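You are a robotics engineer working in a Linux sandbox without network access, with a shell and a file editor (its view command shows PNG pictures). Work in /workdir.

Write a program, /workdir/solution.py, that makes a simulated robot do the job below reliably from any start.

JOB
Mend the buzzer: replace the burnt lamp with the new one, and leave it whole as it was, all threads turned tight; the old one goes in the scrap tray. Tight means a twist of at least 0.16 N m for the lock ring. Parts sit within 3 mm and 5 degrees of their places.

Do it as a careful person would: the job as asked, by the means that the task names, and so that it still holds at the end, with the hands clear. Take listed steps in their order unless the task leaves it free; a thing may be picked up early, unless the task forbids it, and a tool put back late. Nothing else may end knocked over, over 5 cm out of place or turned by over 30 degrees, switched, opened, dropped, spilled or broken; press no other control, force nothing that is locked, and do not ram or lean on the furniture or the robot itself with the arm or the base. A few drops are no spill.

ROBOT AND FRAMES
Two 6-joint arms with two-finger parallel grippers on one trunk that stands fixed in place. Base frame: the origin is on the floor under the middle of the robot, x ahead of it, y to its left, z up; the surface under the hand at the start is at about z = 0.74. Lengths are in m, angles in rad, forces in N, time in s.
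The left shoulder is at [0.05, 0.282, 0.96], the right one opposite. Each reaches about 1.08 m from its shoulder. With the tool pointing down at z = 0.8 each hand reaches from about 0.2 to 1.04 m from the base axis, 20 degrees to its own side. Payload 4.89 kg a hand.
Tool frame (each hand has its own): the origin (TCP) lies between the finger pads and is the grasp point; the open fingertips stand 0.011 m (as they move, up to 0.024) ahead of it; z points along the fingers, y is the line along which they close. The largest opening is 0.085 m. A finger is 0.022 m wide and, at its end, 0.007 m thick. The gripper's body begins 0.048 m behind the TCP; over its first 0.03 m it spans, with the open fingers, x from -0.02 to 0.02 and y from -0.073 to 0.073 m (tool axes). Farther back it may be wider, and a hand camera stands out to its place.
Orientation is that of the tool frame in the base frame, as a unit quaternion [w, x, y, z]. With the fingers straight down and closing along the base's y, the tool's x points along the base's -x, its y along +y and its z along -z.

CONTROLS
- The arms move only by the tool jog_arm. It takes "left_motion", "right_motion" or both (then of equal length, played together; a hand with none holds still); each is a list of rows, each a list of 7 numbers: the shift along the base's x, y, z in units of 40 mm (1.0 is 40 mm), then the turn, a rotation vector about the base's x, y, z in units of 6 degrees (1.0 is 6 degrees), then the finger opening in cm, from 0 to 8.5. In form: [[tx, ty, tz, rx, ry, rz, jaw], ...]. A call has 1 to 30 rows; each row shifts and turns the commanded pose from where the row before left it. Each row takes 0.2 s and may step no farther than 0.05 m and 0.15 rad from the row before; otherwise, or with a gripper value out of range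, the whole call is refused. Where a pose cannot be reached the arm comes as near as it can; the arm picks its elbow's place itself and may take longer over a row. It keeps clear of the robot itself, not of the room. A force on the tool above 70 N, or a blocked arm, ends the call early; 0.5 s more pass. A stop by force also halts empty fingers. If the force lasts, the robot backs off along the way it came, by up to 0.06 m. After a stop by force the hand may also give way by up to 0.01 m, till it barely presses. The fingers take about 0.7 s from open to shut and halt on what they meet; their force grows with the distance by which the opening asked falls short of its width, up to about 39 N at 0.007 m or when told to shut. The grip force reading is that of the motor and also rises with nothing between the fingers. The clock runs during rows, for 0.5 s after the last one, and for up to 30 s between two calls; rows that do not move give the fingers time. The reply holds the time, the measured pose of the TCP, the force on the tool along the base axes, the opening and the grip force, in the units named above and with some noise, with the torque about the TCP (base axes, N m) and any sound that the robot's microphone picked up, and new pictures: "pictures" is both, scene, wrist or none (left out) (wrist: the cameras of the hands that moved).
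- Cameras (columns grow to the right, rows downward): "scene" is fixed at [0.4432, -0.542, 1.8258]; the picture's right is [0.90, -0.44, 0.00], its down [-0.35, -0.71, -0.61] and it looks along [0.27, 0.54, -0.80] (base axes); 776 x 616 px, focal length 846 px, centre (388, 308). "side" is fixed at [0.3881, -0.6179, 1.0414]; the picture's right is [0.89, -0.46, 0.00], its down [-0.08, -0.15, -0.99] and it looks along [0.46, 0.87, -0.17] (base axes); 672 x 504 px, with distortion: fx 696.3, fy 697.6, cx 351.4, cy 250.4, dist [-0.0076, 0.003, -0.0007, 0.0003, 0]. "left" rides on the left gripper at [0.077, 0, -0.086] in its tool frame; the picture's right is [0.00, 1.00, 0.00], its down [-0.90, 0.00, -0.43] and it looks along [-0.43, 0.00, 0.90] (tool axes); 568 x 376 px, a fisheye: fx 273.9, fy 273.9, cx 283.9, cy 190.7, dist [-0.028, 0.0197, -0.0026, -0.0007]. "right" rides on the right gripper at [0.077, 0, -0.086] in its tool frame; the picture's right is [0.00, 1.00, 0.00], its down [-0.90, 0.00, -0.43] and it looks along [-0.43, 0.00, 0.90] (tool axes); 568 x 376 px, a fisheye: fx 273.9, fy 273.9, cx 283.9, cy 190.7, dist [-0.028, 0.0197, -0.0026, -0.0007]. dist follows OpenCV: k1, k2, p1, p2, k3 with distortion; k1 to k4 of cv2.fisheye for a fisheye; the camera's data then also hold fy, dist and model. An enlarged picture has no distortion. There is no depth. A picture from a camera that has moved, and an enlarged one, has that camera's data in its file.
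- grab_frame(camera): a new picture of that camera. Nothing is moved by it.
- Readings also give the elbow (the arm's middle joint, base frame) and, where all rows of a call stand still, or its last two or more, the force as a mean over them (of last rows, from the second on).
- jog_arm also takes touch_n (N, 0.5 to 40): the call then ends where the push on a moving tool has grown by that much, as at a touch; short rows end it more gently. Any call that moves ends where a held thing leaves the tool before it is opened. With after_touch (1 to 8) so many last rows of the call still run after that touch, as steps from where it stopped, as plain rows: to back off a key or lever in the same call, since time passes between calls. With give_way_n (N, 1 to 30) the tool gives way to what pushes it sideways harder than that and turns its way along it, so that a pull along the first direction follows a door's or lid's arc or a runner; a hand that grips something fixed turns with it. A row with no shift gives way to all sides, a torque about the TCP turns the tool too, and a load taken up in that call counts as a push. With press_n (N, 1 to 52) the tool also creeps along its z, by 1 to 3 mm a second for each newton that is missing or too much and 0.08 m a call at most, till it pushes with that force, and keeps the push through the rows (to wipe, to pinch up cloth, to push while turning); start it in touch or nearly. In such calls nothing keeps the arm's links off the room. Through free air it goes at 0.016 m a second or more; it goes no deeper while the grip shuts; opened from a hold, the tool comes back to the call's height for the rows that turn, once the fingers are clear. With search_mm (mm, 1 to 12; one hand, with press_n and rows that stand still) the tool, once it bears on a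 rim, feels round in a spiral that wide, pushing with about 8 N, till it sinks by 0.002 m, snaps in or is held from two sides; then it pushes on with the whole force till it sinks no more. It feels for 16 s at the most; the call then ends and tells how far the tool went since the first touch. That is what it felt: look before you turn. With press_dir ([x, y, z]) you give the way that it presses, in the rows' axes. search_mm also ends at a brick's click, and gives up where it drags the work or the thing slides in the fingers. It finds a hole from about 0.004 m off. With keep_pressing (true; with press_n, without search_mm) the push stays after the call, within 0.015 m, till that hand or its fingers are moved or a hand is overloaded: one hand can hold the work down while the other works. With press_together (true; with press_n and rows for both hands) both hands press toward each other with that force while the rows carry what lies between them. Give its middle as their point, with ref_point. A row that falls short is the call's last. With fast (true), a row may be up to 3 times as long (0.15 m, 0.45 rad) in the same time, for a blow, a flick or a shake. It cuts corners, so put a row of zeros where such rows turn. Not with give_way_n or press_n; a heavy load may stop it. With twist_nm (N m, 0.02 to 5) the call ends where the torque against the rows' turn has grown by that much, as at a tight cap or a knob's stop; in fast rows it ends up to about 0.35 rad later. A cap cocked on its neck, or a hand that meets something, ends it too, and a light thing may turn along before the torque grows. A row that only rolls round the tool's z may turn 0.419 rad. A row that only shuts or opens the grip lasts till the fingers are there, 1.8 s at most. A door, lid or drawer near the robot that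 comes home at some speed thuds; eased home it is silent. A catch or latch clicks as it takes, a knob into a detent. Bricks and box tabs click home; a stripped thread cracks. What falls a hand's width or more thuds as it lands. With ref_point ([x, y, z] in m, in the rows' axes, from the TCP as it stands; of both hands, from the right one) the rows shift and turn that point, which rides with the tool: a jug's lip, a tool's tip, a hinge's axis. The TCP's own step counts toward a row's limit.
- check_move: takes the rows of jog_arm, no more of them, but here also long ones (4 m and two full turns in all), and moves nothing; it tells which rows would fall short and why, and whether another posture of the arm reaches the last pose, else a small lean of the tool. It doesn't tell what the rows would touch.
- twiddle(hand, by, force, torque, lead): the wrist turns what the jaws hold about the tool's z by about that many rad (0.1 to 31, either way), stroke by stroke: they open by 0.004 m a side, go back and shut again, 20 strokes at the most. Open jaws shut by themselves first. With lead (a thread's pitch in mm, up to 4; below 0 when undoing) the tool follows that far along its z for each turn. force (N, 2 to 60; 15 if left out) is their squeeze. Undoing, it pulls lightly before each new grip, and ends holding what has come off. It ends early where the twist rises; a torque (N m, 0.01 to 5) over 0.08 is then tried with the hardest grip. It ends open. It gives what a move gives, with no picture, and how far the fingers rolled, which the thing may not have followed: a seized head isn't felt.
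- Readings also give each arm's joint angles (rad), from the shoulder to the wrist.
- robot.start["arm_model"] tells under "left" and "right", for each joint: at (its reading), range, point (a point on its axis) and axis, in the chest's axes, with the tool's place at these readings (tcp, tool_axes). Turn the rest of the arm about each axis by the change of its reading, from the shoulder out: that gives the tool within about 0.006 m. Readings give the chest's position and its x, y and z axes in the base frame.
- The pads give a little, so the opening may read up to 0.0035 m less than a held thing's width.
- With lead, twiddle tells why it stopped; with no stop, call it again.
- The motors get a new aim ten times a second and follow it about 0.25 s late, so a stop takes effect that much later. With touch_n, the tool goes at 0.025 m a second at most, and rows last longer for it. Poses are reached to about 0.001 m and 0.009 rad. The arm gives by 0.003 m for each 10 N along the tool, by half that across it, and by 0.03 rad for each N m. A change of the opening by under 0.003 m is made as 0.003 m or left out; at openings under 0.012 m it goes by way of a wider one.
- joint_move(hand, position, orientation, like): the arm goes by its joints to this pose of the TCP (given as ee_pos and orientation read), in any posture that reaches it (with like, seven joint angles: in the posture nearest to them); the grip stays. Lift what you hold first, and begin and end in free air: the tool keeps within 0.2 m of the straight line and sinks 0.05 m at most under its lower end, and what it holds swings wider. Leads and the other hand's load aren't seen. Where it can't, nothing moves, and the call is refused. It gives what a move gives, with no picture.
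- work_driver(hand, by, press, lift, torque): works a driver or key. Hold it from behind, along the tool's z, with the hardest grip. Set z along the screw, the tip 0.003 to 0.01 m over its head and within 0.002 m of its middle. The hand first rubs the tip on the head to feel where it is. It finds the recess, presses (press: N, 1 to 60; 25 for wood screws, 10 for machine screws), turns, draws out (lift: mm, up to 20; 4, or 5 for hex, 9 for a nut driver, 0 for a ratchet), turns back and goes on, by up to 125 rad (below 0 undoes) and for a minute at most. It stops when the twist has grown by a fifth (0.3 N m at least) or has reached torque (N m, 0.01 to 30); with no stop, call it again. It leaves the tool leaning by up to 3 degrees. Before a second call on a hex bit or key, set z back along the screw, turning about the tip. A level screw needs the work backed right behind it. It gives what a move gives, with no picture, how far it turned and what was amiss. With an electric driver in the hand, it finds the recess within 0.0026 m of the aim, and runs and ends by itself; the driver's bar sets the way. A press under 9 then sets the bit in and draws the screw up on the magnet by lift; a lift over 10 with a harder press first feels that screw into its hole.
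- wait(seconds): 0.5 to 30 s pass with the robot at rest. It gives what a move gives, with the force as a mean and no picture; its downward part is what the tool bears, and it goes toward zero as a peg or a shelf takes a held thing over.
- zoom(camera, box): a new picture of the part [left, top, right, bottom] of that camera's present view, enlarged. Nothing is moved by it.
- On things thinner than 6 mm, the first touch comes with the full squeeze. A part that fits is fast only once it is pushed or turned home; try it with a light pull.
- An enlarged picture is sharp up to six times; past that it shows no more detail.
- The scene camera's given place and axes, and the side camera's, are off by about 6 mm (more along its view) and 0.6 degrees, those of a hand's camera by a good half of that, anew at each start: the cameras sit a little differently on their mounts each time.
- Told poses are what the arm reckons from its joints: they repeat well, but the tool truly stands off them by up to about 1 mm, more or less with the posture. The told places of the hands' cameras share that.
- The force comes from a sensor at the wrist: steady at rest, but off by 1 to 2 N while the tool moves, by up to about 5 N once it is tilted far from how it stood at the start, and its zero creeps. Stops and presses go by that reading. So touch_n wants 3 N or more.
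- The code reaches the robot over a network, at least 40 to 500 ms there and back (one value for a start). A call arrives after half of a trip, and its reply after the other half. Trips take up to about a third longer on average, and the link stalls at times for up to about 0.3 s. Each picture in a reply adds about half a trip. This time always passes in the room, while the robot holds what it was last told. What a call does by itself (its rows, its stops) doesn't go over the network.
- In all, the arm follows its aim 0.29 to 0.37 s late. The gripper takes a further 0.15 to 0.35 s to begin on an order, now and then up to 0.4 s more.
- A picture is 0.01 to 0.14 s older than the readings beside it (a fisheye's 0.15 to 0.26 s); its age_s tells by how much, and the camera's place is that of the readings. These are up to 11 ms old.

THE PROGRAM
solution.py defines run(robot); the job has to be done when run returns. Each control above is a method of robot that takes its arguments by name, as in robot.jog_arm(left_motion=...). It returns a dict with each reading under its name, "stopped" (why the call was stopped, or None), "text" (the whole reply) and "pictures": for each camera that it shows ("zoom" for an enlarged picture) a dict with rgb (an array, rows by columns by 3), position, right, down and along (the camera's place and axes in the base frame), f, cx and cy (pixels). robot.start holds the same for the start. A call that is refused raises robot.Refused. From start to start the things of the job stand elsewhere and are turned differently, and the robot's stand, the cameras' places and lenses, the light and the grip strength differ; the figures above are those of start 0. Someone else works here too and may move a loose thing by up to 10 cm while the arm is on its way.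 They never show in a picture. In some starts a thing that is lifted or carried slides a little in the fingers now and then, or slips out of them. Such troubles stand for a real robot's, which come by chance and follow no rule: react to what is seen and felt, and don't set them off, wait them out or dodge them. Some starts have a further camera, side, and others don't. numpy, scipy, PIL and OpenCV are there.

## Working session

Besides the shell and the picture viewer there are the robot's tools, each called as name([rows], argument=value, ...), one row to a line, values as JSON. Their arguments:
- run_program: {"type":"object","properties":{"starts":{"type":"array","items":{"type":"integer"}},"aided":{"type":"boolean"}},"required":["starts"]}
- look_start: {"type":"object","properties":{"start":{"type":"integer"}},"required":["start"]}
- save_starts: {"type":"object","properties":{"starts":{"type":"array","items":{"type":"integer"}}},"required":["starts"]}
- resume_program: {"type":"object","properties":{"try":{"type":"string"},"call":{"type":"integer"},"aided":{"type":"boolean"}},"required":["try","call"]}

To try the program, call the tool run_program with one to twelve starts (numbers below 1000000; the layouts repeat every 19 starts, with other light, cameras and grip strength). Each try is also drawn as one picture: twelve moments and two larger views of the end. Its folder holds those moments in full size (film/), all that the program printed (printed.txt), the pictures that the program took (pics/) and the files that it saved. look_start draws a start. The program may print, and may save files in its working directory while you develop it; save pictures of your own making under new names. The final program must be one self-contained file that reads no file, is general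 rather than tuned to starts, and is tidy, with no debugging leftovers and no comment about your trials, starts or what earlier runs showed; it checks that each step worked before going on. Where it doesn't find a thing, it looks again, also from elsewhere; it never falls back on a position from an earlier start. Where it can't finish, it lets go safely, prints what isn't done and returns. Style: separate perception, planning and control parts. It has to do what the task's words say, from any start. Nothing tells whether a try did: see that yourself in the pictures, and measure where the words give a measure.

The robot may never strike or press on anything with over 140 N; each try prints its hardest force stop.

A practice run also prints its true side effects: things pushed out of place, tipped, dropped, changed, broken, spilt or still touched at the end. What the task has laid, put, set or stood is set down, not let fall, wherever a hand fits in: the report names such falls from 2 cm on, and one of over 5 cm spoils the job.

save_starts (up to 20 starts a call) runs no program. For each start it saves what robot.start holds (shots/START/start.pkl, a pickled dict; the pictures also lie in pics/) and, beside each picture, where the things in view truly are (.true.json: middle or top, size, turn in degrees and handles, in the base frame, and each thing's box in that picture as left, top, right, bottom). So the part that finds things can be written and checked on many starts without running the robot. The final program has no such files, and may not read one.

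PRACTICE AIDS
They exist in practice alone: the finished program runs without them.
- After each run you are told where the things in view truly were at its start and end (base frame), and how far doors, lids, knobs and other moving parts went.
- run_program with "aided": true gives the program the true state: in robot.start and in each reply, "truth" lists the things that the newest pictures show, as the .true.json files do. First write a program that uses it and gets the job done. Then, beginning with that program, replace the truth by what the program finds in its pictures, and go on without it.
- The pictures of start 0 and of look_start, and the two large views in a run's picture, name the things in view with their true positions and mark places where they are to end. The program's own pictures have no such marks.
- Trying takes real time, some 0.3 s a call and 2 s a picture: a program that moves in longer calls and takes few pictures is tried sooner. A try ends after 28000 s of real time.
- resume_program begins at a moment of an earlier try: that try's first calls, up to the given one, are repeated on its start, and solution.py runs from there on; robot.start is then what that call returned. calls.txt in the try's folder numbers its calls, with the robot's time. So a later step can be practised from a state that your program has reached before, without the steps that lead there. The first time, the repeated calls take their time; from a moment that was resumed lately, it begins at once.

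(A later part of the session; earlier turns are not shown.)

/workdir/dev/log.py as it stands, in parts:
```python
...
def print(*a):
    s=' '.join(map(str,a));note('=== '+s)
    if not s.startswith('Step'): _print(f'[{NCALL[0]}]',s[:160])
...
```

run_program(starts=[2024,2025,2026,2027,2028,2029,2030,2031,2032,2033,2034,2035])

```text
start 2024: the program ran to its end; ended at 891 s after 399 calls; force stops 0; side effects: none; picture: runs/044_start2024/film.png
truly, at the start (base frame, m): red dome middle [0.735, 0.05, 0.811], turned -90.0 degrees; new lamp middle [0.643, -0.11, 0.747], turned -101.0 degrees; lock ring middle [0.735, 0.05, 0.79], turned -90.0 degrees; buzz scrap top [0.649, 0.229, 0.744], turned -118.0 degrees; lamp holder middle [0.602, -0.048, 0.748], turned -81.0 degrees; scrap tray middle [0.649, 0.229, 0.754], turned -118.0 degrees; buzzer base middle [0.735, 0.05, 0.768], turned -90.0 degrees; leaflet middle [0.956, 0.104, 0.873], turned -83.0 degrees
truly, at the end (base frame, m): red dome middle [0.734, 0.05, 0.811], turned -91.0 degrees; new lamp middle [0.734, 0.05, 0.804], turned -99.0 degrees; lock ring middle [0.734, 0.05, 0.789], turned 94.0 degrees; burnt lamp middle [0.639, 0.232, 0.752], turned 60.0 degrees; buzz scrap top [0.649, 0.229, 0.744], turned -118.0 degrees; scrap tray middle [0.649, 0.229, 0.754], turned -118.0 degrees; lamp holder middle [0.602, -0.048, 0.748], turned -81.0 degrees; buzzer base middle [0.734, 0.05, 0.768], turned -91.0 degrees
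Step: take the lock ring off
Step: take the dome off
Step: put the burnt lamp in the tray
Step: put the new lamp in
Step: press the new lamp home
Step: put the dome on
Setback: the red dome is not where it was
Step: put the dome on
Step: put the lock ring on
Step: turn the lock ring tight
The lock ring bears a twist of 0.41 N m.
Step: check the work and clear the hands
The buzzer is mended.

start 2025: the program ran to its end; ended at 758 s after 346 calls; force stops 0; side effects: none; picture: runs/044_start2025/film.png
truly, at the start (base frame, m): red dome middle [0.785, 0.05, 0.811], turned -90.0 degrees; new lamp middle [0.809, -0.262, 0.747], turned -91.0 degrees; lock ring middle [0.785, 0.05, 0.79], turned -90.0 degrees; buzz scrap top [0.786, 0.264, 0.744], turned -100.0 degrees; scrap tray middle [0.786, 0.264, 0.754], turned -100.0 degrees; lamp holder middle [0.765, -0.15, 0.748], turned -90.0 degrees; buzzer base middle [0.785, 0.05, 0.768], turned -90.0 degrees; leaflet middle [0.978, 0.07, 0.873], turned -89.0 degrees
truly, at the end (base frame, m): red dome middle [0.784, 0.051, 0.811], turned -90.0 degrees; new lamp middle [0.784, 0.05, 0.804], turned -90.0 degrees; lock ring middle [0.784, 0.05, 0.789], turned -133.0 degrees; burnt lamp middle [0.785, 0.263, 0.752], turned 90.0 degrees; buzz scrap top [0.786, 0.264, 0.744], turned -100.0 degrees; scrap tray middle [0.786, 0.264, 0.754], turned -100.0 degrees; lamp holder middle [0.765, -0.15, 0.748], turned -90.0 degrees
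Step: take the lock ring off
Step: take the dome off
Step: put the burnt lamp in the tray
Step: put the new lamp in
Step: press the new lamp home
Step: put the dome on
Step: put the lock ring on
Step: turn the lock ring tight
The lock ring bears a twist of 0.59 N m.
Step: check the work and clear the hands
The buzzer is mended.

start 2026: the program ran to its end; ended at 774 s after 378 calls; force stops 0; side effects: none; picture: runs/044_start2026/film.png
truly, at the start (base frame, m): red dome middle [0.785, -0.1, 0.811], turned -90.0 degrees; new lamp middle [0.648, -0.179, 0.747], turned -149.0 degrees; lock ring middle [0.785, -0.1, 0.79], turned -90.0 degrees; buzz scrap top [0.841, 0.066, 0.744], turned -93.0 degrees; lamp holder middle [0.765, -0.3, 0.748], turned -90.0 degrees; scrap tray middle [0.841, 0.066, 0.754], turned -93.0 degrees; buzzer base middle [0.785, -0.1, 0.768], turned -90.0 degrees
truly, at the end (base frame, m): red dome middle [0.785, -0.1, 0.811], turned -90.0 degrees; new lamp middle [0.785, -0.1, 0.804], turned -99.0 degrees; lock ring middle [0.785, -0.1, 0.79], turned 126.0 degrees; burnt lamp middle [0.841, 0.064, 0.752], turned 180.0 degrees; buzz scrap top [0.842, 0.066, 0.744], turned -93.0 degrees; lamp holder middle [0.765, -0.3, 0.748], turned -90.0 degrees; buzzer base middle [0.785, -0.1, 0.768], turned -90.0 degrees
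Step: take the lock ring off
Step: take the dome off
Step: put the burnt lamp in the tray
Step: put the new lamp in
Step: press the new lamp home
Step: put the dome on
Step: put the lock ring on
Step: turn the lock ring tight
The lock ring bears a twist of 0.67 N m.
Step: check the work and clear the hands
The buzzer is mended.

start 2027: the program ran to its end; ended at 843 s after 373 calls; force stops 0; side effects: none; picture: runs/044_start2027/film.png
truly, at the start (base frame, m): red dome middle [0.735, 0.0, 0.811], turned -90.0 degrees; new lamp middle [0.864, -0.057, 0.747], turned 100.0 degrees; lock ring middle [0.735, 0.0, 0.79], turned -90.0 degrees; buzz scrap top [0.757, 0.173, 0.744], turned -102.0 degrees; lamp holder middle [0.715, -0.2, 0.748], turned -90.0 degrees; scrap tray middle [0.757, 0.173, 0.754], turned -102.0 degrees; buzzer base middle [0.735, 0.0, 0.768], turned -90.0 degrees
truly, at the end (base frame, m): red dome middle [0.735, 0.001, 0.811], turned -91.0 degrees; new lamp middle [0.735, 0.001, 0.804], turned -89.0 degrees; lock ring middle [0.735, 0.001, 0.789], turned -128.0 degrees; burnt lamp middle [0.739, 0.171, 0.752], turned 89.0 degrees; buzz scrap top [0.757, 0.173, 0.744], turned -102.0 degrees; lamp holder middle [0.715, -0.2, 0.748], turned -90.0 degrees; scrap tray middle [0.757, 0.173, 0.754], turned -102.0 degrees
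Step: take the lock ring off
Step: take the dome off
Step: put the burnt lamp in the tray
Step: put the new lamp in
Step: press the new lamp home
Step: put the dome on
Setback: the red dome is not where it was
Step: put the dome on
Step: put the lock ring on
Step: turn the lock ring tight
The lock ring bears a twist of 0.42 N m.
Step: check the work and clear the hands
The buzzer is mended.

start 2028: the program ran to its end; ended at 781 s after 345 calls; force stops 0; side effects: none; picture: runs/044_start2028/film.png
truly, at the start (base frame, m): red dome middle [0.735, 0.0, 0.811], turned -90.0 degrees; new lamp middle [0.853, -0.212, 0.747], turned -89.0 degrees; lock ring middle [0.735, 0.0, 0.79], turned -90.0 degrees; buzz scrap top [0.811, 0.243, 0.744], turned -103.0 degrees; scrap tray middle [0.811, 0.243, 0.754], turned -103.0 degrees; lamp holder middle [0.715, -0.2, 0.748], turned -90.0 degrees; buzzer base middle [0.735, 0.0, 0.768], turned -90.0 degrees
truly, at the end (base frame, m): red dome middle [0.735, 0.0, 0.811], turned -88.0 degrees; new lamp middle [0.735, 0.0, 0.804], turned -89.0 degrees; lock ring middle [0.735, 0.0, 0.789], turned -134.0 degrees; burnt lamp middle [0.809, 0.241, 0.752], turned 90.0 degrees; buzz scrap top [0.811, 0.243, 0.744], turned -103.0 degrees; lamp holder middle [0.715, -0.2, 0.748], turned -90.0 degrees; scrap tray middle [0.811, 0.243, 0.754], turned -103.0 degrees
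Step: take the lock ring off
Step: take the dome off
Step: put the burnt lamp in the tray
Step: put the new lamp in
Step: press the new lamp home
Step: put the dome on
Step: put the lock ring on
Step: turn the lock ring tight
The lock ring bears a twist of 0.45 N m.
Step: check the work and clear the hands
The buzzer is mended.

start 2029: the program ran to its end; ended at 797 s after 355 calls; force stops 0; side effects: none; picture: runs/044_start2029/film.png
truly, at the start (base frame, m): red dome middle [0.735, 0.0, 0.811], turned -90.0 degrees; new lamp middle [0.6, -0.201, 0.747], turned 92.0 degrees; lock ring middle [0.735, 0.0, 0.79], turned -90.0 degrees; buzz scrap top [0.729, 0.229, 0.744], turned -113.0 degrees; scrap tray middle [0.729, 0.229, 0.754], turned -113.0 degrees; lamp holder middle [0.715, -0.2, 0.748], turned -90.0 degrees; buzzer base middle [0.735, 0.0, 0.768], turned -90.0 degrees
truly, at the end (base frame, m): red dome middle [0.735, 0.0, 0.811], turned -91.0 degrees; new lamp middle [0.734, 0.0, 0.804], turned -91.0 degrees; lock ring middle [0.734, 0.0, 0.789], turned 94.0 degrees; burnt lamp middle [0.72, 0.234, 0.752], turned -120.0 degrees; buzz scrap top [0.729, 0.229, 0.744], turned -113.0 degrees; scrap tray middle [0.729, 0.229, 0.754], turned -113.0 degrees; lamp holder middle [0.715, -0.2, 0.748], turned -90.0 degrees
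Step: take the lock ring off
Step: take the dome off
Step: put the burnt lamp in the tray
Step: put the new lamp in
Step: press the new lamp home
Step: put the dome on
Step: put the lock ring on
Step: turn the lock ring tight
The lock ring bears a twist of 0.59 N m.
Step: check the work and clear the hands
The buzzer is mended.

start 2030: the program ran to its end; ended at 822 s after 352 calls; force stops 0; side effects: none; picture: runs/044_start2030/film.png
truly, at the start (base frame, m): red dome middle [0.785, 0.05, 0.811], turned -90.0 degrees; new lamp middle [0.827, -0.25, 0.747], turned 90.0 degrees; lock ring middle [0.785, 0.05, 0.79], turned -90.0 degrees; buzz scrap top [0.807, 0.249, 0.744], turned -105.0 degrees; lamp holder middle [0.765, -0.15, 0.748], turned -90.0 degrees; scrap tray middle [0.807, 0.249, 0.754], turned -105.0 degrees; buzzer base middle [0.785, 0.05, 0.768], turned -90.0 degrees
truly, at the end (base frame, m): red dome middle [0.785, 0.049, 0.811], turned -91.0 degrees; new lamp middle [0.784, 0.049, 0.804], turned -91.0 degrees; lock ring middle [0.784, 0.049, 0.789], turned 95.0 degrees; burnt lamp middle [0.808, 0.247, 0.752], turned 90.0 degrees; buzz scrap top [0.807, 0.249, 0.744], turned -105.0 degrees; scrap tray middle [0.807, 0.249, 0.754], turned -105.0 degrees; lamp holder middle [0.765, -0.15, 0.748], turned -90.0 degrees
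Step: take the lock ring off
Step: take the dome off
Step: put the burnt lamp in the tray
Step: put the new lamp in
Step: press the new lamp home
Step: put the dome on
Step: put the lock ring on
Step: turn the lock ring tight
The lock ring bears a twist of 0.45 N m.
Step: check the work and clear the hands
The buzzer is mended.

start 2031: the program ran to its end; ended at 767 s after 369 calls; force stops 0; side effects: none; picture: runs/044_start2031/film.png
truly, at the start (base frame, m): red dome middle [0.785, -0.05, 0.811], turned -90.0 degrees; new lamp middle [0.826, -0.211, 0.747], turned 147.0 degrees; lock ring middle [0.785, -0.05, 0.79], turned -90.0 degrees; buzz scrap top [0.715, 0.178, 0.744], turned -87.0 degrees; scrap tray middle [0.715, 0.178, 0.754], turned -87.0 degrees; lamp holder middle [0.765, -0.25, 0.748], turned -90.0 degrees
truly, at the end (base frame, m): red dome middle [0.784, -0.051, 0.811], turned -87.0 degrees; new lamp middle [0.784, -0.05, 0.804], turned -84.0 degrees; lock ring middle [0.784, -0.05, 0.789], turned 95.0 degrees; burnt lamp middle [0.698, 0.174, 0.752], turned 90.0 degrees; buzz scrap top [0.716, 0.178, 0.744], turned -87.0 degrees; lamp holder middle [0.765, -0.25, 0.748], turned -90.0 degrees; scrap tray middle [0.716, 0.178, 0.754], turned -87.0 degrees
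Step: take the lock ring off
Step: take the dome off
Step: put the burnt lamp in the tray
Step: put the new lamp in
Step: press the new lamp home
Step: put the dome on
Step: put the lock ring on
Step: turn the lock ring tight
The lock ring bears a twist of 0.49 N m.
Step: check the work and clear the hands
The buzzer is mended.

start 2032: the program ran to its end; ended at 922 s after 355 calls; force stops 0; side effects: none; picture: runs/044_start2032/film.png
truly, at the start (base frame, m): red dome middle [0.735, -0.05, 0.811], turned -90.0 degrees; new lamp middle [0.575, -0.214, 0.747], turned 173.0 degrees; lock ring middle [0.735, -0.05, 0.79], turned -90.0 degrees; buzz scrap top [0.765, 0.156, 0.744], turned -122.0 degrees; lamp holder middle [0.617, -0.243, 0.748], turned -84.0 degrees; scrap tray middle [0.765, 0.156, 0.754], turned -122.0 degrees; buzzer base middle [0.735, -0.05, 0.768], turned -90.0 degrees
truly, at the end (base frame, m): red dome middle [0.734, -0.05, 0.811], turned -92.0 degrees; new lamp middle [0.735, -0.05, 0.804], turned -99.0 degrees; lock ring middle [0.735, -0.05, 0.789], turned -133.0 degrees; burnt lamp middle [0.763, 0.156, 0.752], turned 60.0 degrees; buzz scrap top [0.765, 0.156, 0.744], turned -122.0 degrees; lamp holder middle [0.617, -0.243, 0.748], turned -84.0 degrees; scrap tray middle [0.765, 0.156, 0.754], turned -122.0 degrees; buzzer base middle [0.735, -0.05, 0.768], turned -90.0 degrees
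Step: take the lock ring off
Step: take the dome off
Step: put the burnt lamp in the tray
Step: put the new lamp in
Step: press the new lamp home
Step: put the dome on
Step: put the lock ring on
Step: turn the lock ring tight
The lock ring bears a twist of 0.44 N m.
Step: check the work and clear the hands
The buzzer is mended.

start 2033: the program ran to its end; ended at 814 s after 376 calls; force stops 0; side effects: none; picture: runs/044_start2033/film.png
truly, at the start (base frame, m): red dome middle [0.785, 0.0, 0.811], turned -90.0 degrees; new lamp middle [0.849, -0.123, 0.747], turned -22.0 degrees; lock ring middle [0.785, 0.0, 0.79], turned -90.0 degrees; buzz scrap top [0.75, 0.25, 0.744], turned -101.0 degrees; lamp holder middle [0.765, -0.2, 0.748], turned -90.0 degrees; scrap tray middle [0.75, 0.25, 0.754], turned -101.0 degrees; buzzer base middle [0.785, 0.0, 0.768], turned -90.0 degrees
truly, at the end (base frame, m): red dome middle [0.784, -0.001, 0.811], turned -89.0 degrees; new lamp middle [0.785, -0.001, 0.804], turned -101.0 degrees; lock ring middle [0.785, -0.001, 0.789], turned -135.0 degrees; burnt lamp middle [0.727, 0.245, 0.751], turned 86.0 degrees; buzz scrap top [0.75, 0.25, 0.744], turned -101.0 degrees; scrap tray middle [0.75, 0.25, 0.754], turned -101.0 degrees; lamp holder middle [0.765, -0.2, 0.748], turned -90.0 degrees
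Step: take the lock ring off
Step: take the dome off
Step: put the burnt lamp in the tray
Step: put the new lamp in
Step: press the new lamp home
Step: put the dome on
Step: put the lock ring on
Step: turn the lock ring tight
The lock ring bears a twist of 0.45 N m.
Step: check the work and clear the hands
The buzzer is mended.

start 2034: the program ran to its end; ended at 936 s after 428 calls; force stops 0; side effects: none; picture: runs/044_start2034/film.png
truly, at the start (base frame, m): red dome middle [0.735, -0.05, 0.811], turned -90.0 degrees; new lamp middle [0.842, -0.113, 0.747], turned -164.0 degrees; lock ring middle [0.735, -0.05, 0.79], turned -90.0 degrees; buzz scrap top [0.744, 0.149, 0.744], turned -63.0 degrees; lamp holder middle [0.715, -0.25, 0.748], turned -90.0 degrees; scrap tray middle [0.744, 0.149, 0.754], turned -63.0 degrees; buzzer base middle [0.735, -0.05, 0.768], turned -90.0 degrees
truly, at the end (base frame, m): red dome middle [0.735, -0.05, 0.811], turned -100.0 degrees; new lamp middle [0.735, -0.05, 0.804], turned 9.0 degrees; lock ring middle [0.735, -0.05, 0.79], turned -103.0 degrees; burnt lamp middle [0.735, 0.144, 0.752], turned -60.0 degrees; buzz scrap top [0.744, 0.149, 0.744], turned -63.0 degrees; lamp holder middle [0.715, -0.25, 0.748], turned -90.0 degrees; scrap tray middle [0.744, 0.149, 0.754], turned -63.0 degrees; buzzer base middle [0.735, -0.05, 0.768], turned -90.0 degrees
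Step: take the lock ring off
Setback: the lock ring slipped out of the fingers
Step: clear the buzzer of a fallen part
Step: take the dome off
Step: put the burnt lamp in the tray
Step: put the new lamp in
Setback: the new lamp is not where it was
Step: put the new lamp in
Step: press the new lamp home
Step: put the dome on
Step: put the lock ring on
Step: turn the lock ring tight
The lock ring bears a twist of 0.77 N m.
Step: check the work and clear the hands
The buzzer is mended.

start 2035: the program ran to its end; ended at 861 s after 420 calls; force stops 0; side effects: none; picture: runs/044_start2035/film.png
truly, at the start (base frame, m): red dome middle [0.735, 0.0, 0.811], turned -90.0 degrees; new lamp middle [0.618, 0.058, 0.747], turned 51.0 degrees; lock ring middle [0.735, 0.0, 0.79], turned -90.0 degrees; buzz scrap top [0.744, 0.198, 0.744], turned -104.0 degrees; scrap tray middle [0.744, 0.198, 0.754], turned -104.0 degrees; lamp holder middle [0.715, -0.2, 0.748], turned -90.0 degrees; buzzer base middle [0.735, 0.0, 0.768], turned -90.0 degrees
truly, at the end (base frame, m): red dome middle [0.735, 0.0, 0.811], turned -87.0 degrees; new lamp middle [0.735, 0.0, 0.804], turned 81.0 degrees; lock ring middle [0.735, 0.0, 0.79], turned 126.0 degrees; burnt lamp middle [0.743, 0.199, 0.752], turned 90.0 degrees; buzz scrap top [0.744, 0.198, 0.744], turned -104.0 degrees; lamp holder middle [0.715, -0.2, 0.748], turned -90.0 degrees; scrap tray middle [0.744, 0.198, 0.754], turned -104.0 degrees
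Step: take the lock ring off
Step: take the dome off
Step: put the burnt lamp in the tray
Step: put the new lamp in
Step: press the new lamp home
Step: put the dome on
Setback: the red dome is not where it was
Step: put the dome on
Step: put the lock ring on
Step: turn the lock ring tight
The lock ring bears a twist of 0.49 N m.
Step: check the work and clear the hands
The buzzer is mended.
```

```bash
cd /workdir && cp solution.py bak/solution_044_clean.py && cp -r src bak/src_044; python3 - <<'E'
import glob,os
from PIL import Image,ImageDraw
# end views
W=420;H=333
M=Image.new('RGB',(W*4,H*3))
for i,n in enumerate(range(2024,2036)):
    im=Image.open(f'runs/044_start{n}/film.png').crop((0,600,640,1000)).resize((W,int(400*W/640)))
    f=sorted(glob.glob(f'runs/044_start{n}/film/*.png'))[-1]
    im=Image.open(f).convert('RGB').resize((W,H))
    ImageDraw.Draw(im).text((4,4),str(n),fill=(255,255,0));M.paste(im,((i%4)*W,(i//4)*H))
M.save('tmp/ends.png')
for n in (2024,2027,2034,2035):
    fs=sorted(glob.glob(f'runs/044_start{n}/pics/*.png'));print(n,len(fs),[os.path.basename(f)[:-4] for f in fs][20:])
E
```

```text
2024 63 ['069_left', '070_right', '076_left', '077_right', '083_zoom', '089_zoom', '093_zoom', '098_zoom', '174_zoom', '178_zoom', '190_zoom', '197_zoom', '199_zoom', '221_left', '226_zoom', '233_zoom', '237_zoom', '250_zoom', '255_zoom', '264_zoom', '272_zoom', '274_zoom', '284_zoom', '292_left', '293_right', '299_left', '300_right', '305_zoom', '310_zoom', '313_zoom', '318_zoom', '325_zoom', '326_zoom', '333_zoom', '337_zoom', '344_zoom', '345_zoom', '356_zoom', '436_zoom', '438_zoom', '444_zoom', '445_left', '446_zoom']
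2027 61 ['070_left', '071_right', '077_left', '078_right', '084_zoom', '090_zoom', '094_zoom', '099_zoom', '176_zoom', '181_zoom', '193_zoom', '200_zoom', '202_zoom', '224_left', '229_zoom', '236_zoom', '240_zoom', '249_zoom', '259_zoom', '261_zoom', '271_zoom', '280_left', '281_right', '286_left', '287_right', '292_zoom', '295_zoom', '299_zoom', '305_zoom', '313_zoom', '314_zoom', '320_zoom', '324_zoom', '332_zoom', '333_zoom', '343_zoom', '410_zoom', '412_zoom', '418_zoom', '419_left', '421_zoom']
2034 72 ['070_left', '071_right', '077_left', '078_right', '084_zoom', '088_zoom', '091_zoom', '096_zoom', '176_left', '177_right', '182_left', '183_right', '189_zoom', '192_zoom', '195_zoom', '200_zoom', '212_zoom', '216_zoom', '229_zoom', '235_zoom', '237_zoom', '259_left', '265_zoom', '271_zoom', '275_zoom', '284_left', '285_right', '290_left', '291_right', '296_zoom', '299_zoom', '303_zoom', '306_zoom', '310_zoom', '323_zoom', '326_zoom', '335_zoom', '346_zoom', '348_zoom', '357_zoom', '366_zoom', '367_zoom', '373_zoom', '377_zoom', '385_zoom', '386_zoom', '396_zoom', '469_zoom', '471_zoom', '477_zoom', '478_left', '479_zoom']
2035 63 ['068_left', '069_right', '075_left', '076_right', '082_zoom', '085_zoom', '089_zoom', '097_zoom', '176_zoom', '180_zoom', '192_zoom', '199_zoom', '201_zoom', '223_left', '228_zoom', '233_zoom', '237_zoom', '250_zoom', '255_zoom', '263_zoom', '275_zoom', '277_zoom', '287_zoom', '295_left', '296_right', '302_left', '303_right', '308_zoom', '313_zoom', '316_zoom', '321_zoom', '328_zoom', '329_zoom', '336_zoom', '340_zoom', '347_zoom', '348_zoom', '359_zoom', '458_zoom', '460_zoom', '466_zoom', '467_left', '468_zoom']
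```

View /workdir/tmp/ends.png

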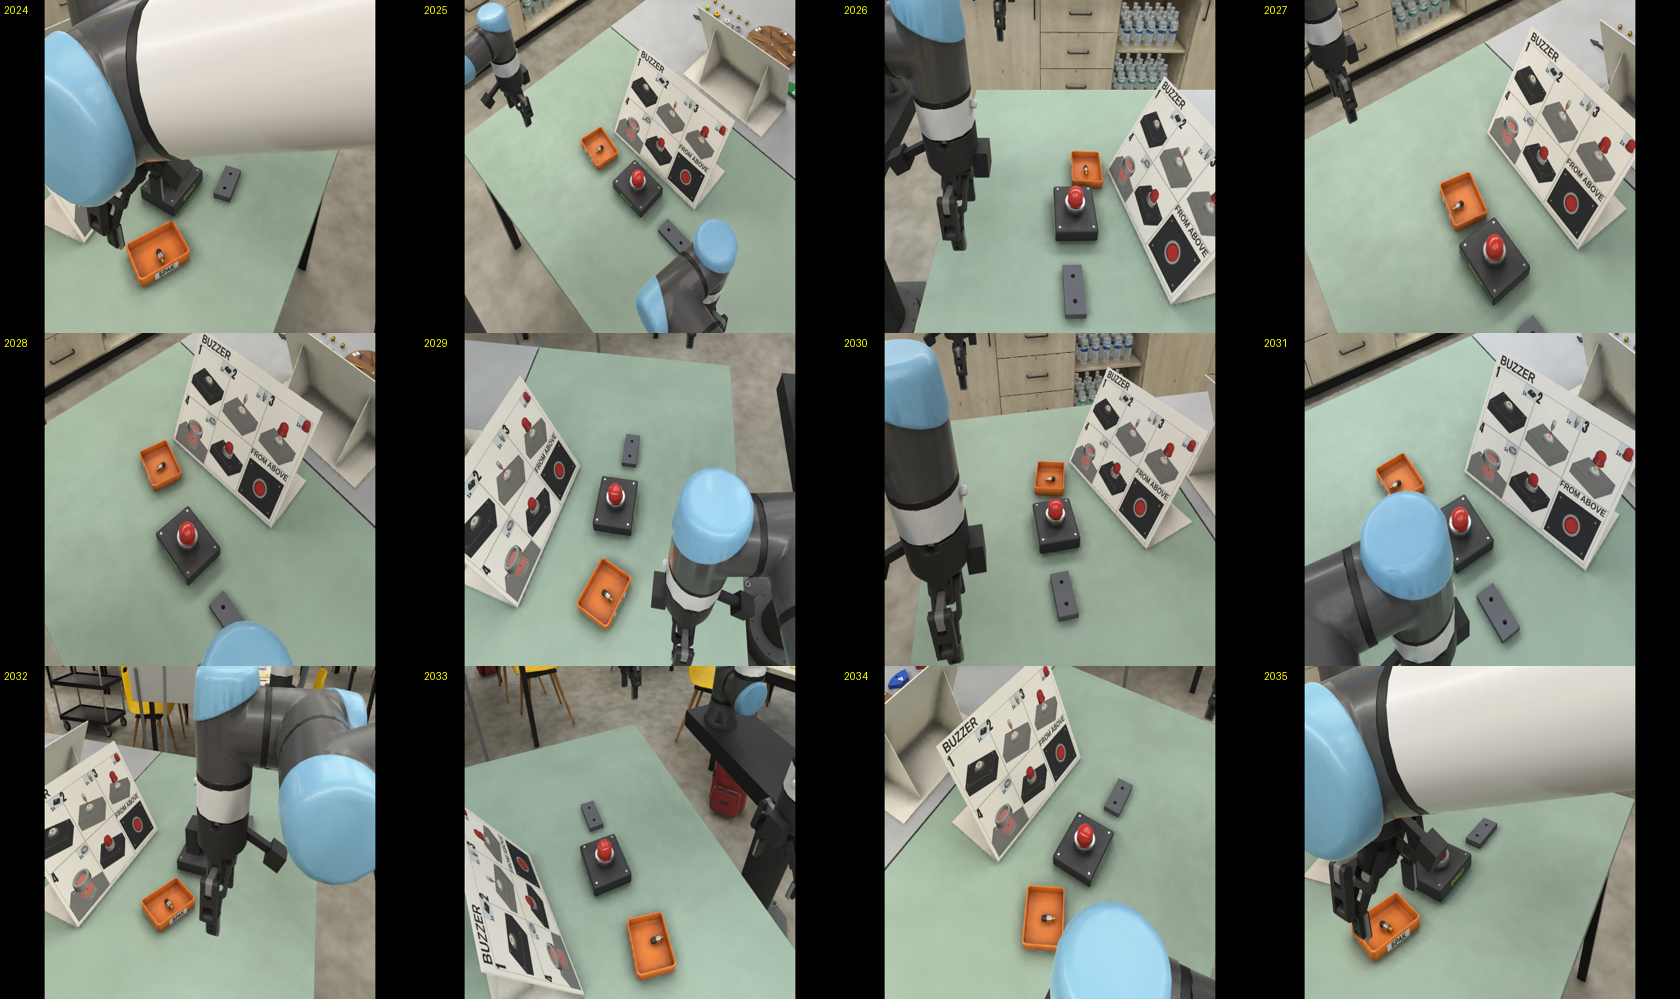

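```bash
cd /workdir && python3 - <<'E'
from PIL import Image,ImageDraw
L=[(2024,'190'),(2024,'284'),(2024,'310'),(2027,'193'),(2027,'271'),(2027,'295'),(2035,'192'),(2035,'287'),(2035,'313'),(2034,'271'),(2034,'275'),(2034,'299'),(2034,'189'),(2034,'192'),(2034,'200'),(2034,'212'),(2034,'469'),(2034,'479')]
W=260;M=Image.new('RGB',(W*6,W*3))
for i,(n,p) in enumerate(L):
    im=Image.open(f'runs/044_start{n}/pics/{p}_zoom.png').convert('RGB').resize((W,W));ImageDraw.Draw(im).text((4,4),f'{n} {p}',fill=(255,255,0));M.paste(im,((i%6)*W,(i//6)*W))
M.save('tmp/a.png')
E
```

```text
(no output)
```

View /workdir/tmp/a.png

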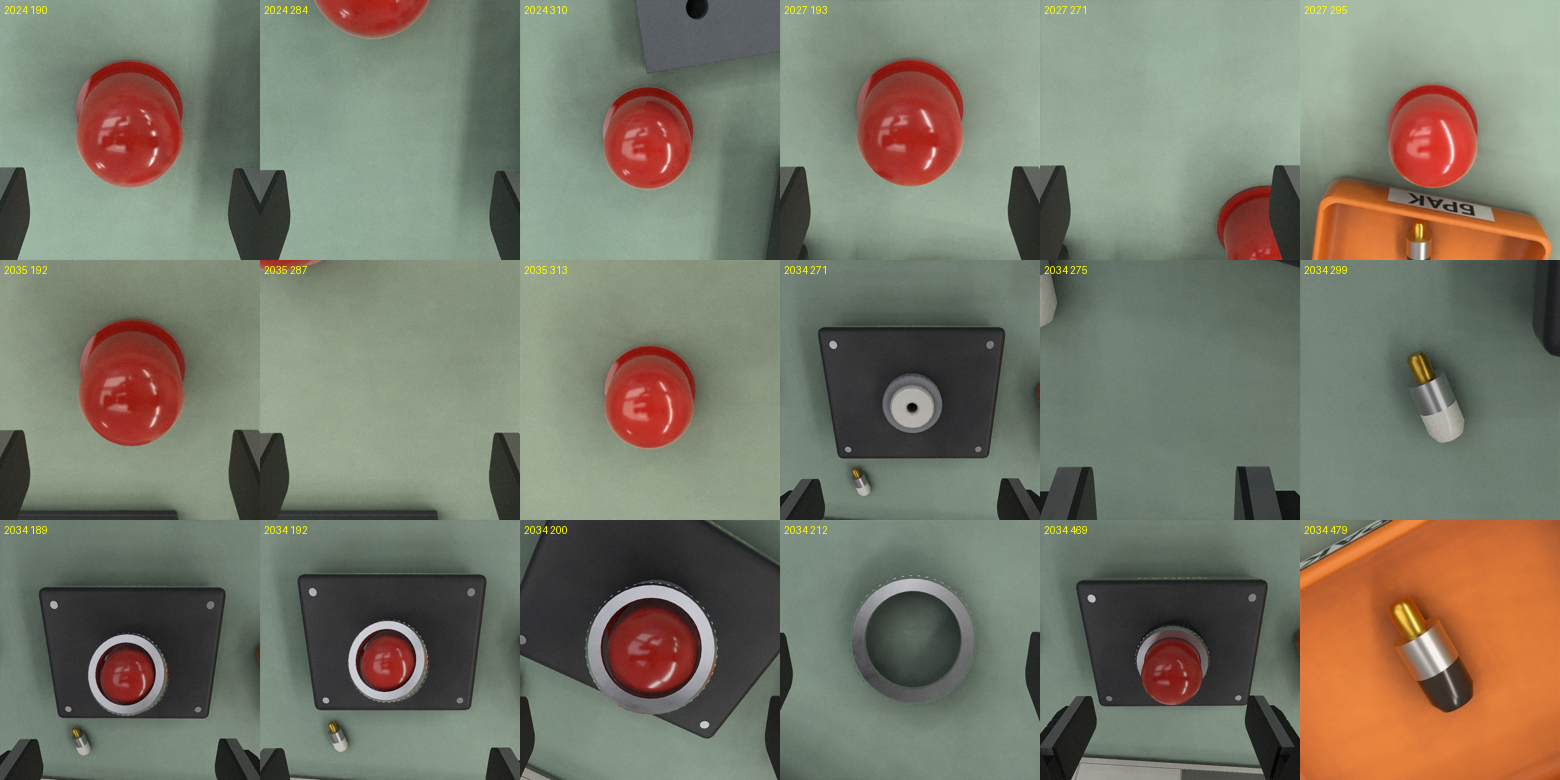

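run_program(starts=[300001,300002,300003,300004,300005,300006,300007,300008,300009,300010,300011,300012])

```text
start 300001: the program ran to its end; ended at 852 s after 360 calls; force stops 0; side effects: none; picture: runs/045_start300001/film.png
truly, at the start (base frame, m): red dome middle [0.735, 0.05, 0.811], turned -90.0 degrees; new lamp middle [0.643, -0.11, 0.747], turned -101.0 degrees; lock ring middle [0.735, 0.05, 0.79], turned -90.0 degrees; buzz scrap top [0.649, 0.229, 0.744], turned -118.0 degrees; lamp holder middle [0.602, -0.048, 0.748], turned -81.0 degrees; scrap tray middle [0.649, 0.229, 0.754], turned -118.0 degrees; buzzer base middle [0.735, 0.05, 0.768], turned -90.0 degrees
truly, at the end (base frame, m): red dome middle [0.734, 0.051, 0.811], turned -85.0 degrees; new lamp middle [0.735, 0.051, 0.804], turned -99.0 degrees; lock ring middle [0.735, 0.051, 0.789], turned -129.0 degrees; burnt lamp middle [0.627, 0.233, 0.752], turned 57.0 degrees; buzz scrap top [0.649, 0.229, 0.744], turned -118.0 degrees; scrap tray middle [0.649, 0.229, 0.754], turned -118.0 degrees; lamp holder middle [0.602, -0.048, 0.748], turned -81.0 degrees; buzzer base middle [0.735, 0.051, 0.768], turned -90.0 degrees
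Step: take the lock ring off
Step: take the dome off
Step: put the burnt lamp in the tray
Step: put the new lamp in
Step: press the new lamp home
Step: put the dome on
Step: put the lock ring on
Step: turn the lock ring tight
The lock ring bears a twist of 0.53 N m.
Step: check the work and clear the hands
The buzzer is mended.

start 300002: the program ran to its end; ended at 819 s after 349 calls; force stops 0; side effects: none; picture: runs/045_start300002/film.png
truly, at the start (base frame, m): red dome middle [0.785, 0.05, 0.811], turned -90.0 degrees; new lamp middle [0.809, -0.262, 0.747], turned -91.0 degrees; lock ring middle [0.785, 0.05, 0.79], turned -90.0 degrees; buzz scrap top [0.786, 0.265, 0.744], turned -100.0 degrees; lamp holder middle [0.765, -0.15, 0.748], turned -90.0 degrees; scrap tray middle [0.786, 0.265, 0.754], turned -100.0 degrees; buzzer base middle [0.785, 0.05, 0.768], turned -90.0 degrees
truly, at the end (base frame, m): red dome middle [0.784, 0.049, 0.811], turned -97.0 degrees; new lamp middle [0.784, 0.049, 0.804], turned -90.0 degrees; lock ring middle [0.784, 0.049, 0.789], turned -141.0 degrees; burnt lamp middle [0.783, 0.264, 0.752], turned 89.0 degrees; buzz scrap top [0.786, 0.265, 0.744], turned -100.0 degrees; scrap tray middle [0.786, 0.265, 0.754], turned -100.0 degrees; lamp holder middle [0.765, -0.15, 0.748], turned -90.0 degrees
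Step: take the lock ring off
Step: take the dome off
Step: put the burnt lamp in the tray
Step: put the new lamp in
Step: press the new lamp home
Step: put the dome on
Step: put the lock ring on
Step: turn the lock ring tight
The lock ring bears a twist of 0.60 N m.
Step: check the work and clear the hands
The buzzer is mended.

start 300003: the program ran to its end; ended at 810 s after 388 calls; force stops 0; side effects: none; picture: runs/045_start300003/film.png
truly, at the start (base frame, m): red dome middle [0.785, -0.1, 0.811], turned -90.0 degrees; new lamp middle [0.648, -0.179, 0.747], turned -149.0 degrees; lock ring middle [0.785, -0.1, 0.79], turned -90.0 degrees; buzz scrap top [0.841, 0.065, 0.744], turned -93.0 degrees; lamp holder middle [0.765, -0.3, 0.748], turned -90.0 degrees; scrap tray middle [0.841, 0.065, 0.754], turned -93.0 degrees; buzzer base middle [0.785, -0.1, 0.768], turned -90.0 degrees
truly, at the end (base frame, m): red dome middle [0.785, -0.1, 0.811], turned -92.0 degrees; new lamp middle [0.784, -0.1, 0.804], turned -80.0 degrees; lock ring middle [0.784, -0.1, 0.789], turned 95.0 degrees; burnt lamp middle [0.847, 0.068, 0.752], turned 149.0 degrees; buzz scrap top [0.841, 0.065, 0.744], turned -93.0 degrees; lamp holder middle [0.765, -0.3, 0.748], turned -90.0 degrees; buzzer base middle [0.784, -0.1, 0.768], turned -91.0 degrees
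Step: take the lock ring off
Step: take the dome off
Step: put the burnt lamp in the tray
Step: put the new lamp in
Step: press the new lamp home
Step: put the dome on
Step: put the lock ring on
Step: turn the lock ring tight
The lock ring bears a twist of 0.45 N m.
Step: check the work and clear the hands
The buzzer is mended.

start 300004: the program ran to its end; ended at 851 s after 359 calls; force stops 0; side effects: none; picture: runs/045_start300004/film.png
truly, at the start (base frame, m): red dome middle [0.735, 0.0, 0.811], turned -90.0 degrees; new lamp middle [0.864, -0.057, 0.747], turned 100.0 degrees; lock ring middle [0.735, 0.0, 0.79], turned -90.0 degrees; buzz scrap top [0.757, 0.172, 0.744], turned -102.0 degrees; lamp holder middle [0.715, -0.2, 0.748], turned -90.0 degrees; scrap tray middle [0.757, 0.172, 0.754], turned -102.0 degrees; buzzer base middle [0.735, 0.0, 0.768], turned -90.0 degrees
truly, at the end (base frame, m): red dome middle [0.734, 0.0, 0.811], turned -91.0 degrees; new lamp middle [0.734, -0.001, 0.804], turned -91.0 degrees; lock ring middle [0.734, -0.001, 0.789], turned 92.0 degrees; burnt lamp middle [0.743, 0.175, 0.751], turned -90.0 degrees; buzz scrap top [0.757, 0.172, 0.744], turned -102.0 degrees; lamp holder middle [0.715, -0.2, 0.748], turned -90.0 degrees; scrap tray middle [0.757, 0.172, 0.754], turned -102.0 degrees
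Step: take the lock ring off
Step: take the dome off
Step: put the burnt lamp in the tray
Step: put the new lamp in
Step: press the new lamp home
Step: put the dome on
Step: put the lock ring on
Step: turn the lock ring tight
The lock ring bears a twist of 0.61 N m.
Step: check the work and clear the hands
The buzzer is mended.

start 300005: the program ran to its end; ended at 751 s after 342 calls; force stops 0; side effects: none; picture: runs/045_start300005/film.png
truly, at the start (base frame, m): red dome middle [0.735, 0.0, 0.811], turned -90.0 degrees; new lamp middle [0.853, -0.212, 0.747], turned -89.0 degrees; lock ring middle [0.735, 0.0, 0.79], turned -90.0 degrees; buzz scrap top [0.811, 0.243, 0.744], turned -103.0 degrees; lamp holder middle [0.715, -0.2, 0.748], turned -90.0 degrees; scrap tray middle [0.811, 0.243, 0.754], turned -103.0 degrees; buzzer base middle [0.735, 0.0, 0.768], turned -90.0 degrees
truly, at the end (base frame, m): red dome middle [0.735, 0.001, 0.811], turned -83.0 degrees; new lamp middle [0.735, 0.001, 0.804], turned -92.0 degrees; lock ring middle [0.735, 0.001, 0.789], turned -138.0 degrees; burnt lamp middle [0.808, 0.24, 0.752], turned 90.0 degrees; buzz scrap top [0.811, 0.243, 0.744], turned -103.0 degrees; lamp holder middle [0.715, -0.2, 0.748], turned -90.0 degrees; scrap tray middle [0.811, 0.243, 0.754], turned -103.0 degrees
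Step: take the lock ring off
Step: take the dome off
Step: put the burnt lamp in the tray
Step: put the new lamp in
Step: press the new lamp home
Step: put the dome on
Step: put the lock ring on
Step: turn the lock ring tight
The lock ring bears a twist of 0.42 N m.
Step: check the work and clear the hands
The buzzer is mended.

start 300006: the program ran to its end; ended at 812 s after 350 calls; force stops 0; side effects: none; picture: runs/045_start300006/film.png
truly, at the start (base frame, m): red dome middle [0.735, 0.0, 0.811], turned -90.0 degrees; new lamp middle [0.6, -0.201, 0.747], turned 92.0 degrees; lock ring middle [0.735, 0.0, 0.79], turned -90.0 degrees; buzz scrap top [0.729, 0.229, 0.744], turned -113.0 degrees; scrap tray middle [0.729, 0.229, 0.754], turned -113.0 degrees; lamp holder middle [0.715, -0.2, 0.748], turned -90.0 degrees; buzzer base middle [0.735, 0.0, 0.768], turned -90.0 degrees
truly, at the end (base frame, m): red dome middle [0.735, 0.0, 0.811], turned -92.0 degrees; new lamp middle [0.735, 0.0, 0.804], turned -90.0 degrees; lock ring middle [0.735, 0.0, 0.789], turned 94.0 degrees; burnt lamp middle [0.722, 0.237, 0.751], turned -120.0 degrees; buzz scrap top [0.729, 0.229, 0.744], turned -113.0 degrees; scrap tray middle [0.729, 0.229, 0.754], turned -113.0 degrees; lamp holder middle [0.715, -0.2, 0.748], turned -90.0 degrees
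Step: take the lock ring off
Step: take the dome off
Step: put the burnt lamp in the tray
Step: put the new lamp in
Step: press the new lamp home
Step: put the dome on
Step: put the lock ring on
Step: turn the lock ring tight
The lock ring bears a twist of 0.56 N m.
Step: check the work and clear the hands
The buzzer is mended.

start 300007: the program ran to its end; ended at 768 s after 350 calls; force stops 0; side effects: none; picture: runs/045_start300007/film.png
truly, at the start (base frame, m): red dome middle [0.785, 0.05, 0.811], turned -90.0 degrees; new lamp middle [0.827, -0.25, 0.747], turned 90.0 degrees; lock ring middle [0.785, 0.05, 0.79], turned -90.0 degrees; buzz scrap top [0.807, 0.249, 0.744], turned -105.0 degrees; lamp holder middle [0.765, -0.15, 0.748], turned -90.0 degrees; scrap tray middle [0.807, 0.249, 0.754], turned -105.0 degrees; buzzer base middle [0.785, 0.05, 0.768], turned -90.0 degrees
truly, at the end (base frame, m): red dome middle [0.785, 0.051, 0.811], turned -98.0 degrees; new lamp middle [0.785, 0.05, 0.804], turned -90.0 degrees; lock ring middle [0.785, 0.05, 0.789], turned -135.0 degrees; burnt lamp middle [0.807, 0.247, 0.752], turned -90.0 degrees; buzz scrap top [0.808, 0.249, 0.744], turned -105.0 degrees; scrap tray middle [0.808, 0.249, 0.754], turned -105.0 degrees; lamp holder middle [0.765, -0.15, 0.748], turned -90.0 degrees
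Step: take the lock ring off
Step: take the dome off
Step: put the burnt lamp in the tray
Step: put the new lamp in
Step: press the new lamp home
Step: put the dome on
Step: put the lock ring on
Step: turn the lock ring tight
The lock ring bears a twist of 0.44 N m.
Step: check the work and clear the hands
The buzzer is mended.

start 300008: the program ran to its end; ended at 812 s after 383 calls; force stops 0; side effects: none; picture: runs/045_start300008/film.png
truly, at the start (base frame, m): red dome middle [0.785, -0.05, 0.811], turned -90.0 degrees; new lamp middle [0.826, -0.211, 0.747], turned 147.0 degrees; lock ring middle [0.785, -0.05, 0.79], turned -90.0 degrees; buzz scrap top [0.715, 0.178, 0.744], turned -87.0 degrees; lamp holder middle [0.765, -0.25, 0.748], turned -90.0 degrees; scrap tray middle [0.715, 0.178, 0.754], turned -87.0 degrees; buzzer base middle [0.785, -0.05, 0.768], turned -90.0 degrees
truly, at the end (base frame, m): red dome middle [0.785, -0.05, 0.811], turned -31.0 degrees; new lamp middle [0.785, -0.05, 0.804], turned -81.0 degrees; lock ring middle [0.785, -0.05, 0.789], turned -132.0 degrees; burnt lamp middle [0.696, 0.175, 0.752], turned 90.0 degrees; buzz scrap top [0.715, 0.178, 0.744], turned -87.0 degrees; lamp holder middle [0.765, -0.25, 0.748], turned -90.0 degrees; scrap tray middle [0.715, 0.178, 0.754], turned -87.0 degrees
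Step: take the lock ring off
Step: take the dome off
Step: put the burnt lamp in the tray
Step: put the new lamp in
Step: press the new lamp home
Step: put the dome on
Setback: the red dome is not where it was
Step: put the dome on
Step: put the lock ring on
Step: turn the lock ring tight
The lock ring bears a twist of 0.54 N m.
Step: check the work and clear the hands
The buzzer is mended.

start 300009: the program ran to its end; ended at 843 s after 359 calls; force stops 0; side effects: none; picture: runs/045_start300009/film.png
truly, at the start (base frame, m): red dome middle [0.735, -0.05, 0.811], turned -90.0 degrees; new lamp middle [0.575, -0.214, 0.747], turned 173.0 degrees; lock ring middle [0.735, -0.05, 0.79], turned -90.0 degrees; buzz scrap top [0.765, 0.156, 0.744], turned -122.0 degrees; lamp holder middle [0.617, -0.243, 0.748], turned -84.0 degrees; scrap tray middle [0.765, 0.156, 0.754], turned -122.0 degrees; buzzer base middle [0.735, -0.05, 0.768], turned -90.0 degrees
truly, at the end (base frame, m): red dome middle [0.735, -0.05, 0.811], turned -89.0 degrees; new lamp middle [0.735, -0.05, 0.804], turned -97.0 degrees; lock ring middle [0.735, -0.05, 0.79], turned -118.0 degrees; burnt lamp middle [0.765, 0.155, 0.752], turned -120.0 degrees; buzz scrap top [0.765, 0.156, 0.744], turned -122.0 degrees; lamp holder middle [0.617, -0.243, 0.748], turned -84.0 degrees; scrap tray middle [0.765, 0.156, 0.754], turned -122.0 degrees; buzzer base middle [0.735, -0.05, 0.768], turned -90.0 degrees
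Step: take the lock ring off
Step: take the dome off
Step: put the burnt lamp in the tray
Step: put the new lamp in
Step: press the new lamp home
Step: put the dome on
Step: put the lock ring on
Step: turn the lock ring tight
The lock ring bears a twist of 0.46 N m.
Step: check the work and clear the hands
The buzzer is mended.

start 300010: the program ran to its end; ended at 772 s after 367 calls; force stops 0; side effects: none; picture: runs/045_start300010/film.png
truly, at the start (base frame, m): red dome middle [0.785, 0.0, 0.811], turned -90.0 degrees; new lamp middle [0.849, -0.123, 0.747], turned -22.0 degrees; lock ring middle [0.785, 0.0, 0.79], turned -90.0 degrees; buzz scrap top [0.75, 0.25, 0.744], turned -101.0 degrees; lamp holder middle [0.765, -0.2, 0.748], turned -90.0 degrees; scrap tray middle [0.75, 0.25, 0.754], turned -101.0 degrees; buzzer base middle [0.785, 0.0, 0.768], turned -90.0 degrees
truly, at the end (base frame, m): red dome middle [0.785, 0.0, 0.811], turned -83.0 degrees; new lamp middle [0.785, 0.0, 0.804], turned -81.0 degrees; lock ring middle [0.785, 0.0, 0.789], turned 94.0 degrees; burnt lamp middle [0.734, 0.252, 0.751], turned 90.0 degrees; buzz scrap top [0.75, 0.25, 0.744], turned -101.0 degrees; scrap tray middle [0.75, 0.25, 0.754], turned -101.0 degrees; lamp holder middle [0.765, -0.2, 0.748], turned -90.0 degrees
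Step: take the lock ring off
Step: take the dome off
Step: put the burnt lamp in the tray
Step: put the new lamp in
Step: press the new lamp home
Step: put the dome on
Step: put the lock ring on
Step: turn the lock ring tight
The lock ring bears a twist of 0.53 N m.
Step: check the work and clear the hands
The buzzer is mended.

start 300011: the program ran to its end; ended at 756 s after 355 calls; force stops 0; side effects: none; picture: runs/045_start300011/film.png
truly, at the start (base frame, m): red dome middle [0.735, -0.05, 0.811], turned -90.0 degrees; new lamp middle [0.842, -0.113, 0.747], turned -164.0 degrees; lock ring middle [0.735, -0.05, 0.79], turned -90.0 degrees; buzz scrap top [0.744, 0.149, 0.744], turned -63.0 degrees; scrap tray middle [0.744, 0.149, 0.754], turned -63.0 degrees; lamp holder middle [0.715, -0.25, 0.748], turned -90.0 degrees; buzzer base middle [0.735, -0.05, 0.768], turned -90.0 degrees
truly, at the end (base frame, m): red dome middle [0.735, -0.049, 0.811], turned -90.0 degrees; new lamp middle [0.735, -0.05, 0.804], turned -100.0 degrees; lock ring middle [0.735, -0.05, 0.789], turned -133.0 degrees; burnt lamp middle [0.731, 0.14, 0.752], turned 120.0 degrees; buzz scrap top [0.744, 0.149, 0.744], turned -63.0 degrees; lamp holder middle [0.715, -0.25, 0.748], turned -90.0 degrees; scrap tray middle [0.744, 0.149, 0.754], turned -63.0 degrees; buzzer base middle [0.735, -0.05, 0.768], turned -90.0 degrees
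Step: take the lock ring off
Step: take the dome off
Step: put the burnt lamp in the tray
Step: put the new lamp in
Step: press the new lamp home
Step: put the dome on
Step: put the lock ring on
Step: turn the lock ring tight
The lock ring bears a twist of 0.52 N m.
Step: check the work and clear the hands
The buzzer is mended.

start 300012: the program ran to its end; ended at 830 s after 363 calls; force stops 0; side effects: none; picture: runs/045_start300012/film.png
truly, at the start (base frame, m): red dome middle [0.735, 0.0, 0.811], turned -90.0 degrees; new lamp middle [0.618, 0.058, 0.747], turned 51.0 degrees; lock ring middle [0.735, 0.0, 0.79], turned -90.0 degrees; buzz scrap top [0.744, 0.198, 0.744], turned -104.0 degrees; lamp holder middle [0.715, -0.2, 0.748], turned -90.0 degrees; buzzer base middle [0.735, 0.0, 0.768], turned -90.0 degrees; scrap tray middle [0.744, 0.198, 0.754], turned -104.0 degrees
truly, at the end (base frame, m): red dome middle [0.735, 0.0, 0.811], turned -90.0 degrees; new lamp middle [0.735, 0.0, 0.804], turned 90.0 degrees; lock ring middle [0.735, 0.0, 0.79], turned -91.0 degrees; burnt lamp middle [0.741, 0.197, 0.752], turned 91.0 degrees; buzz scrap top [0.744, 0.198, 0.744], turned -104.0 degrees; lamp holder middle [0.715, -0.2, 0.748], turned -90.0 degrees; scrap tray middle [0.744, 0.198, 0.754], turned -104.0 degrees
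Step: take the lock ring off
Step: take the dome off
Step: put the burnt lamp in the tray
Step: put the new lamp in
Step: press the new lamp home
Step: put the dome on
Step: put the lock ring on
Step: turn the lock ring tight
The lock ring bears a twist of 0.41 N m.
Step: check the work and clear the hands
The buzzer is mended.
```

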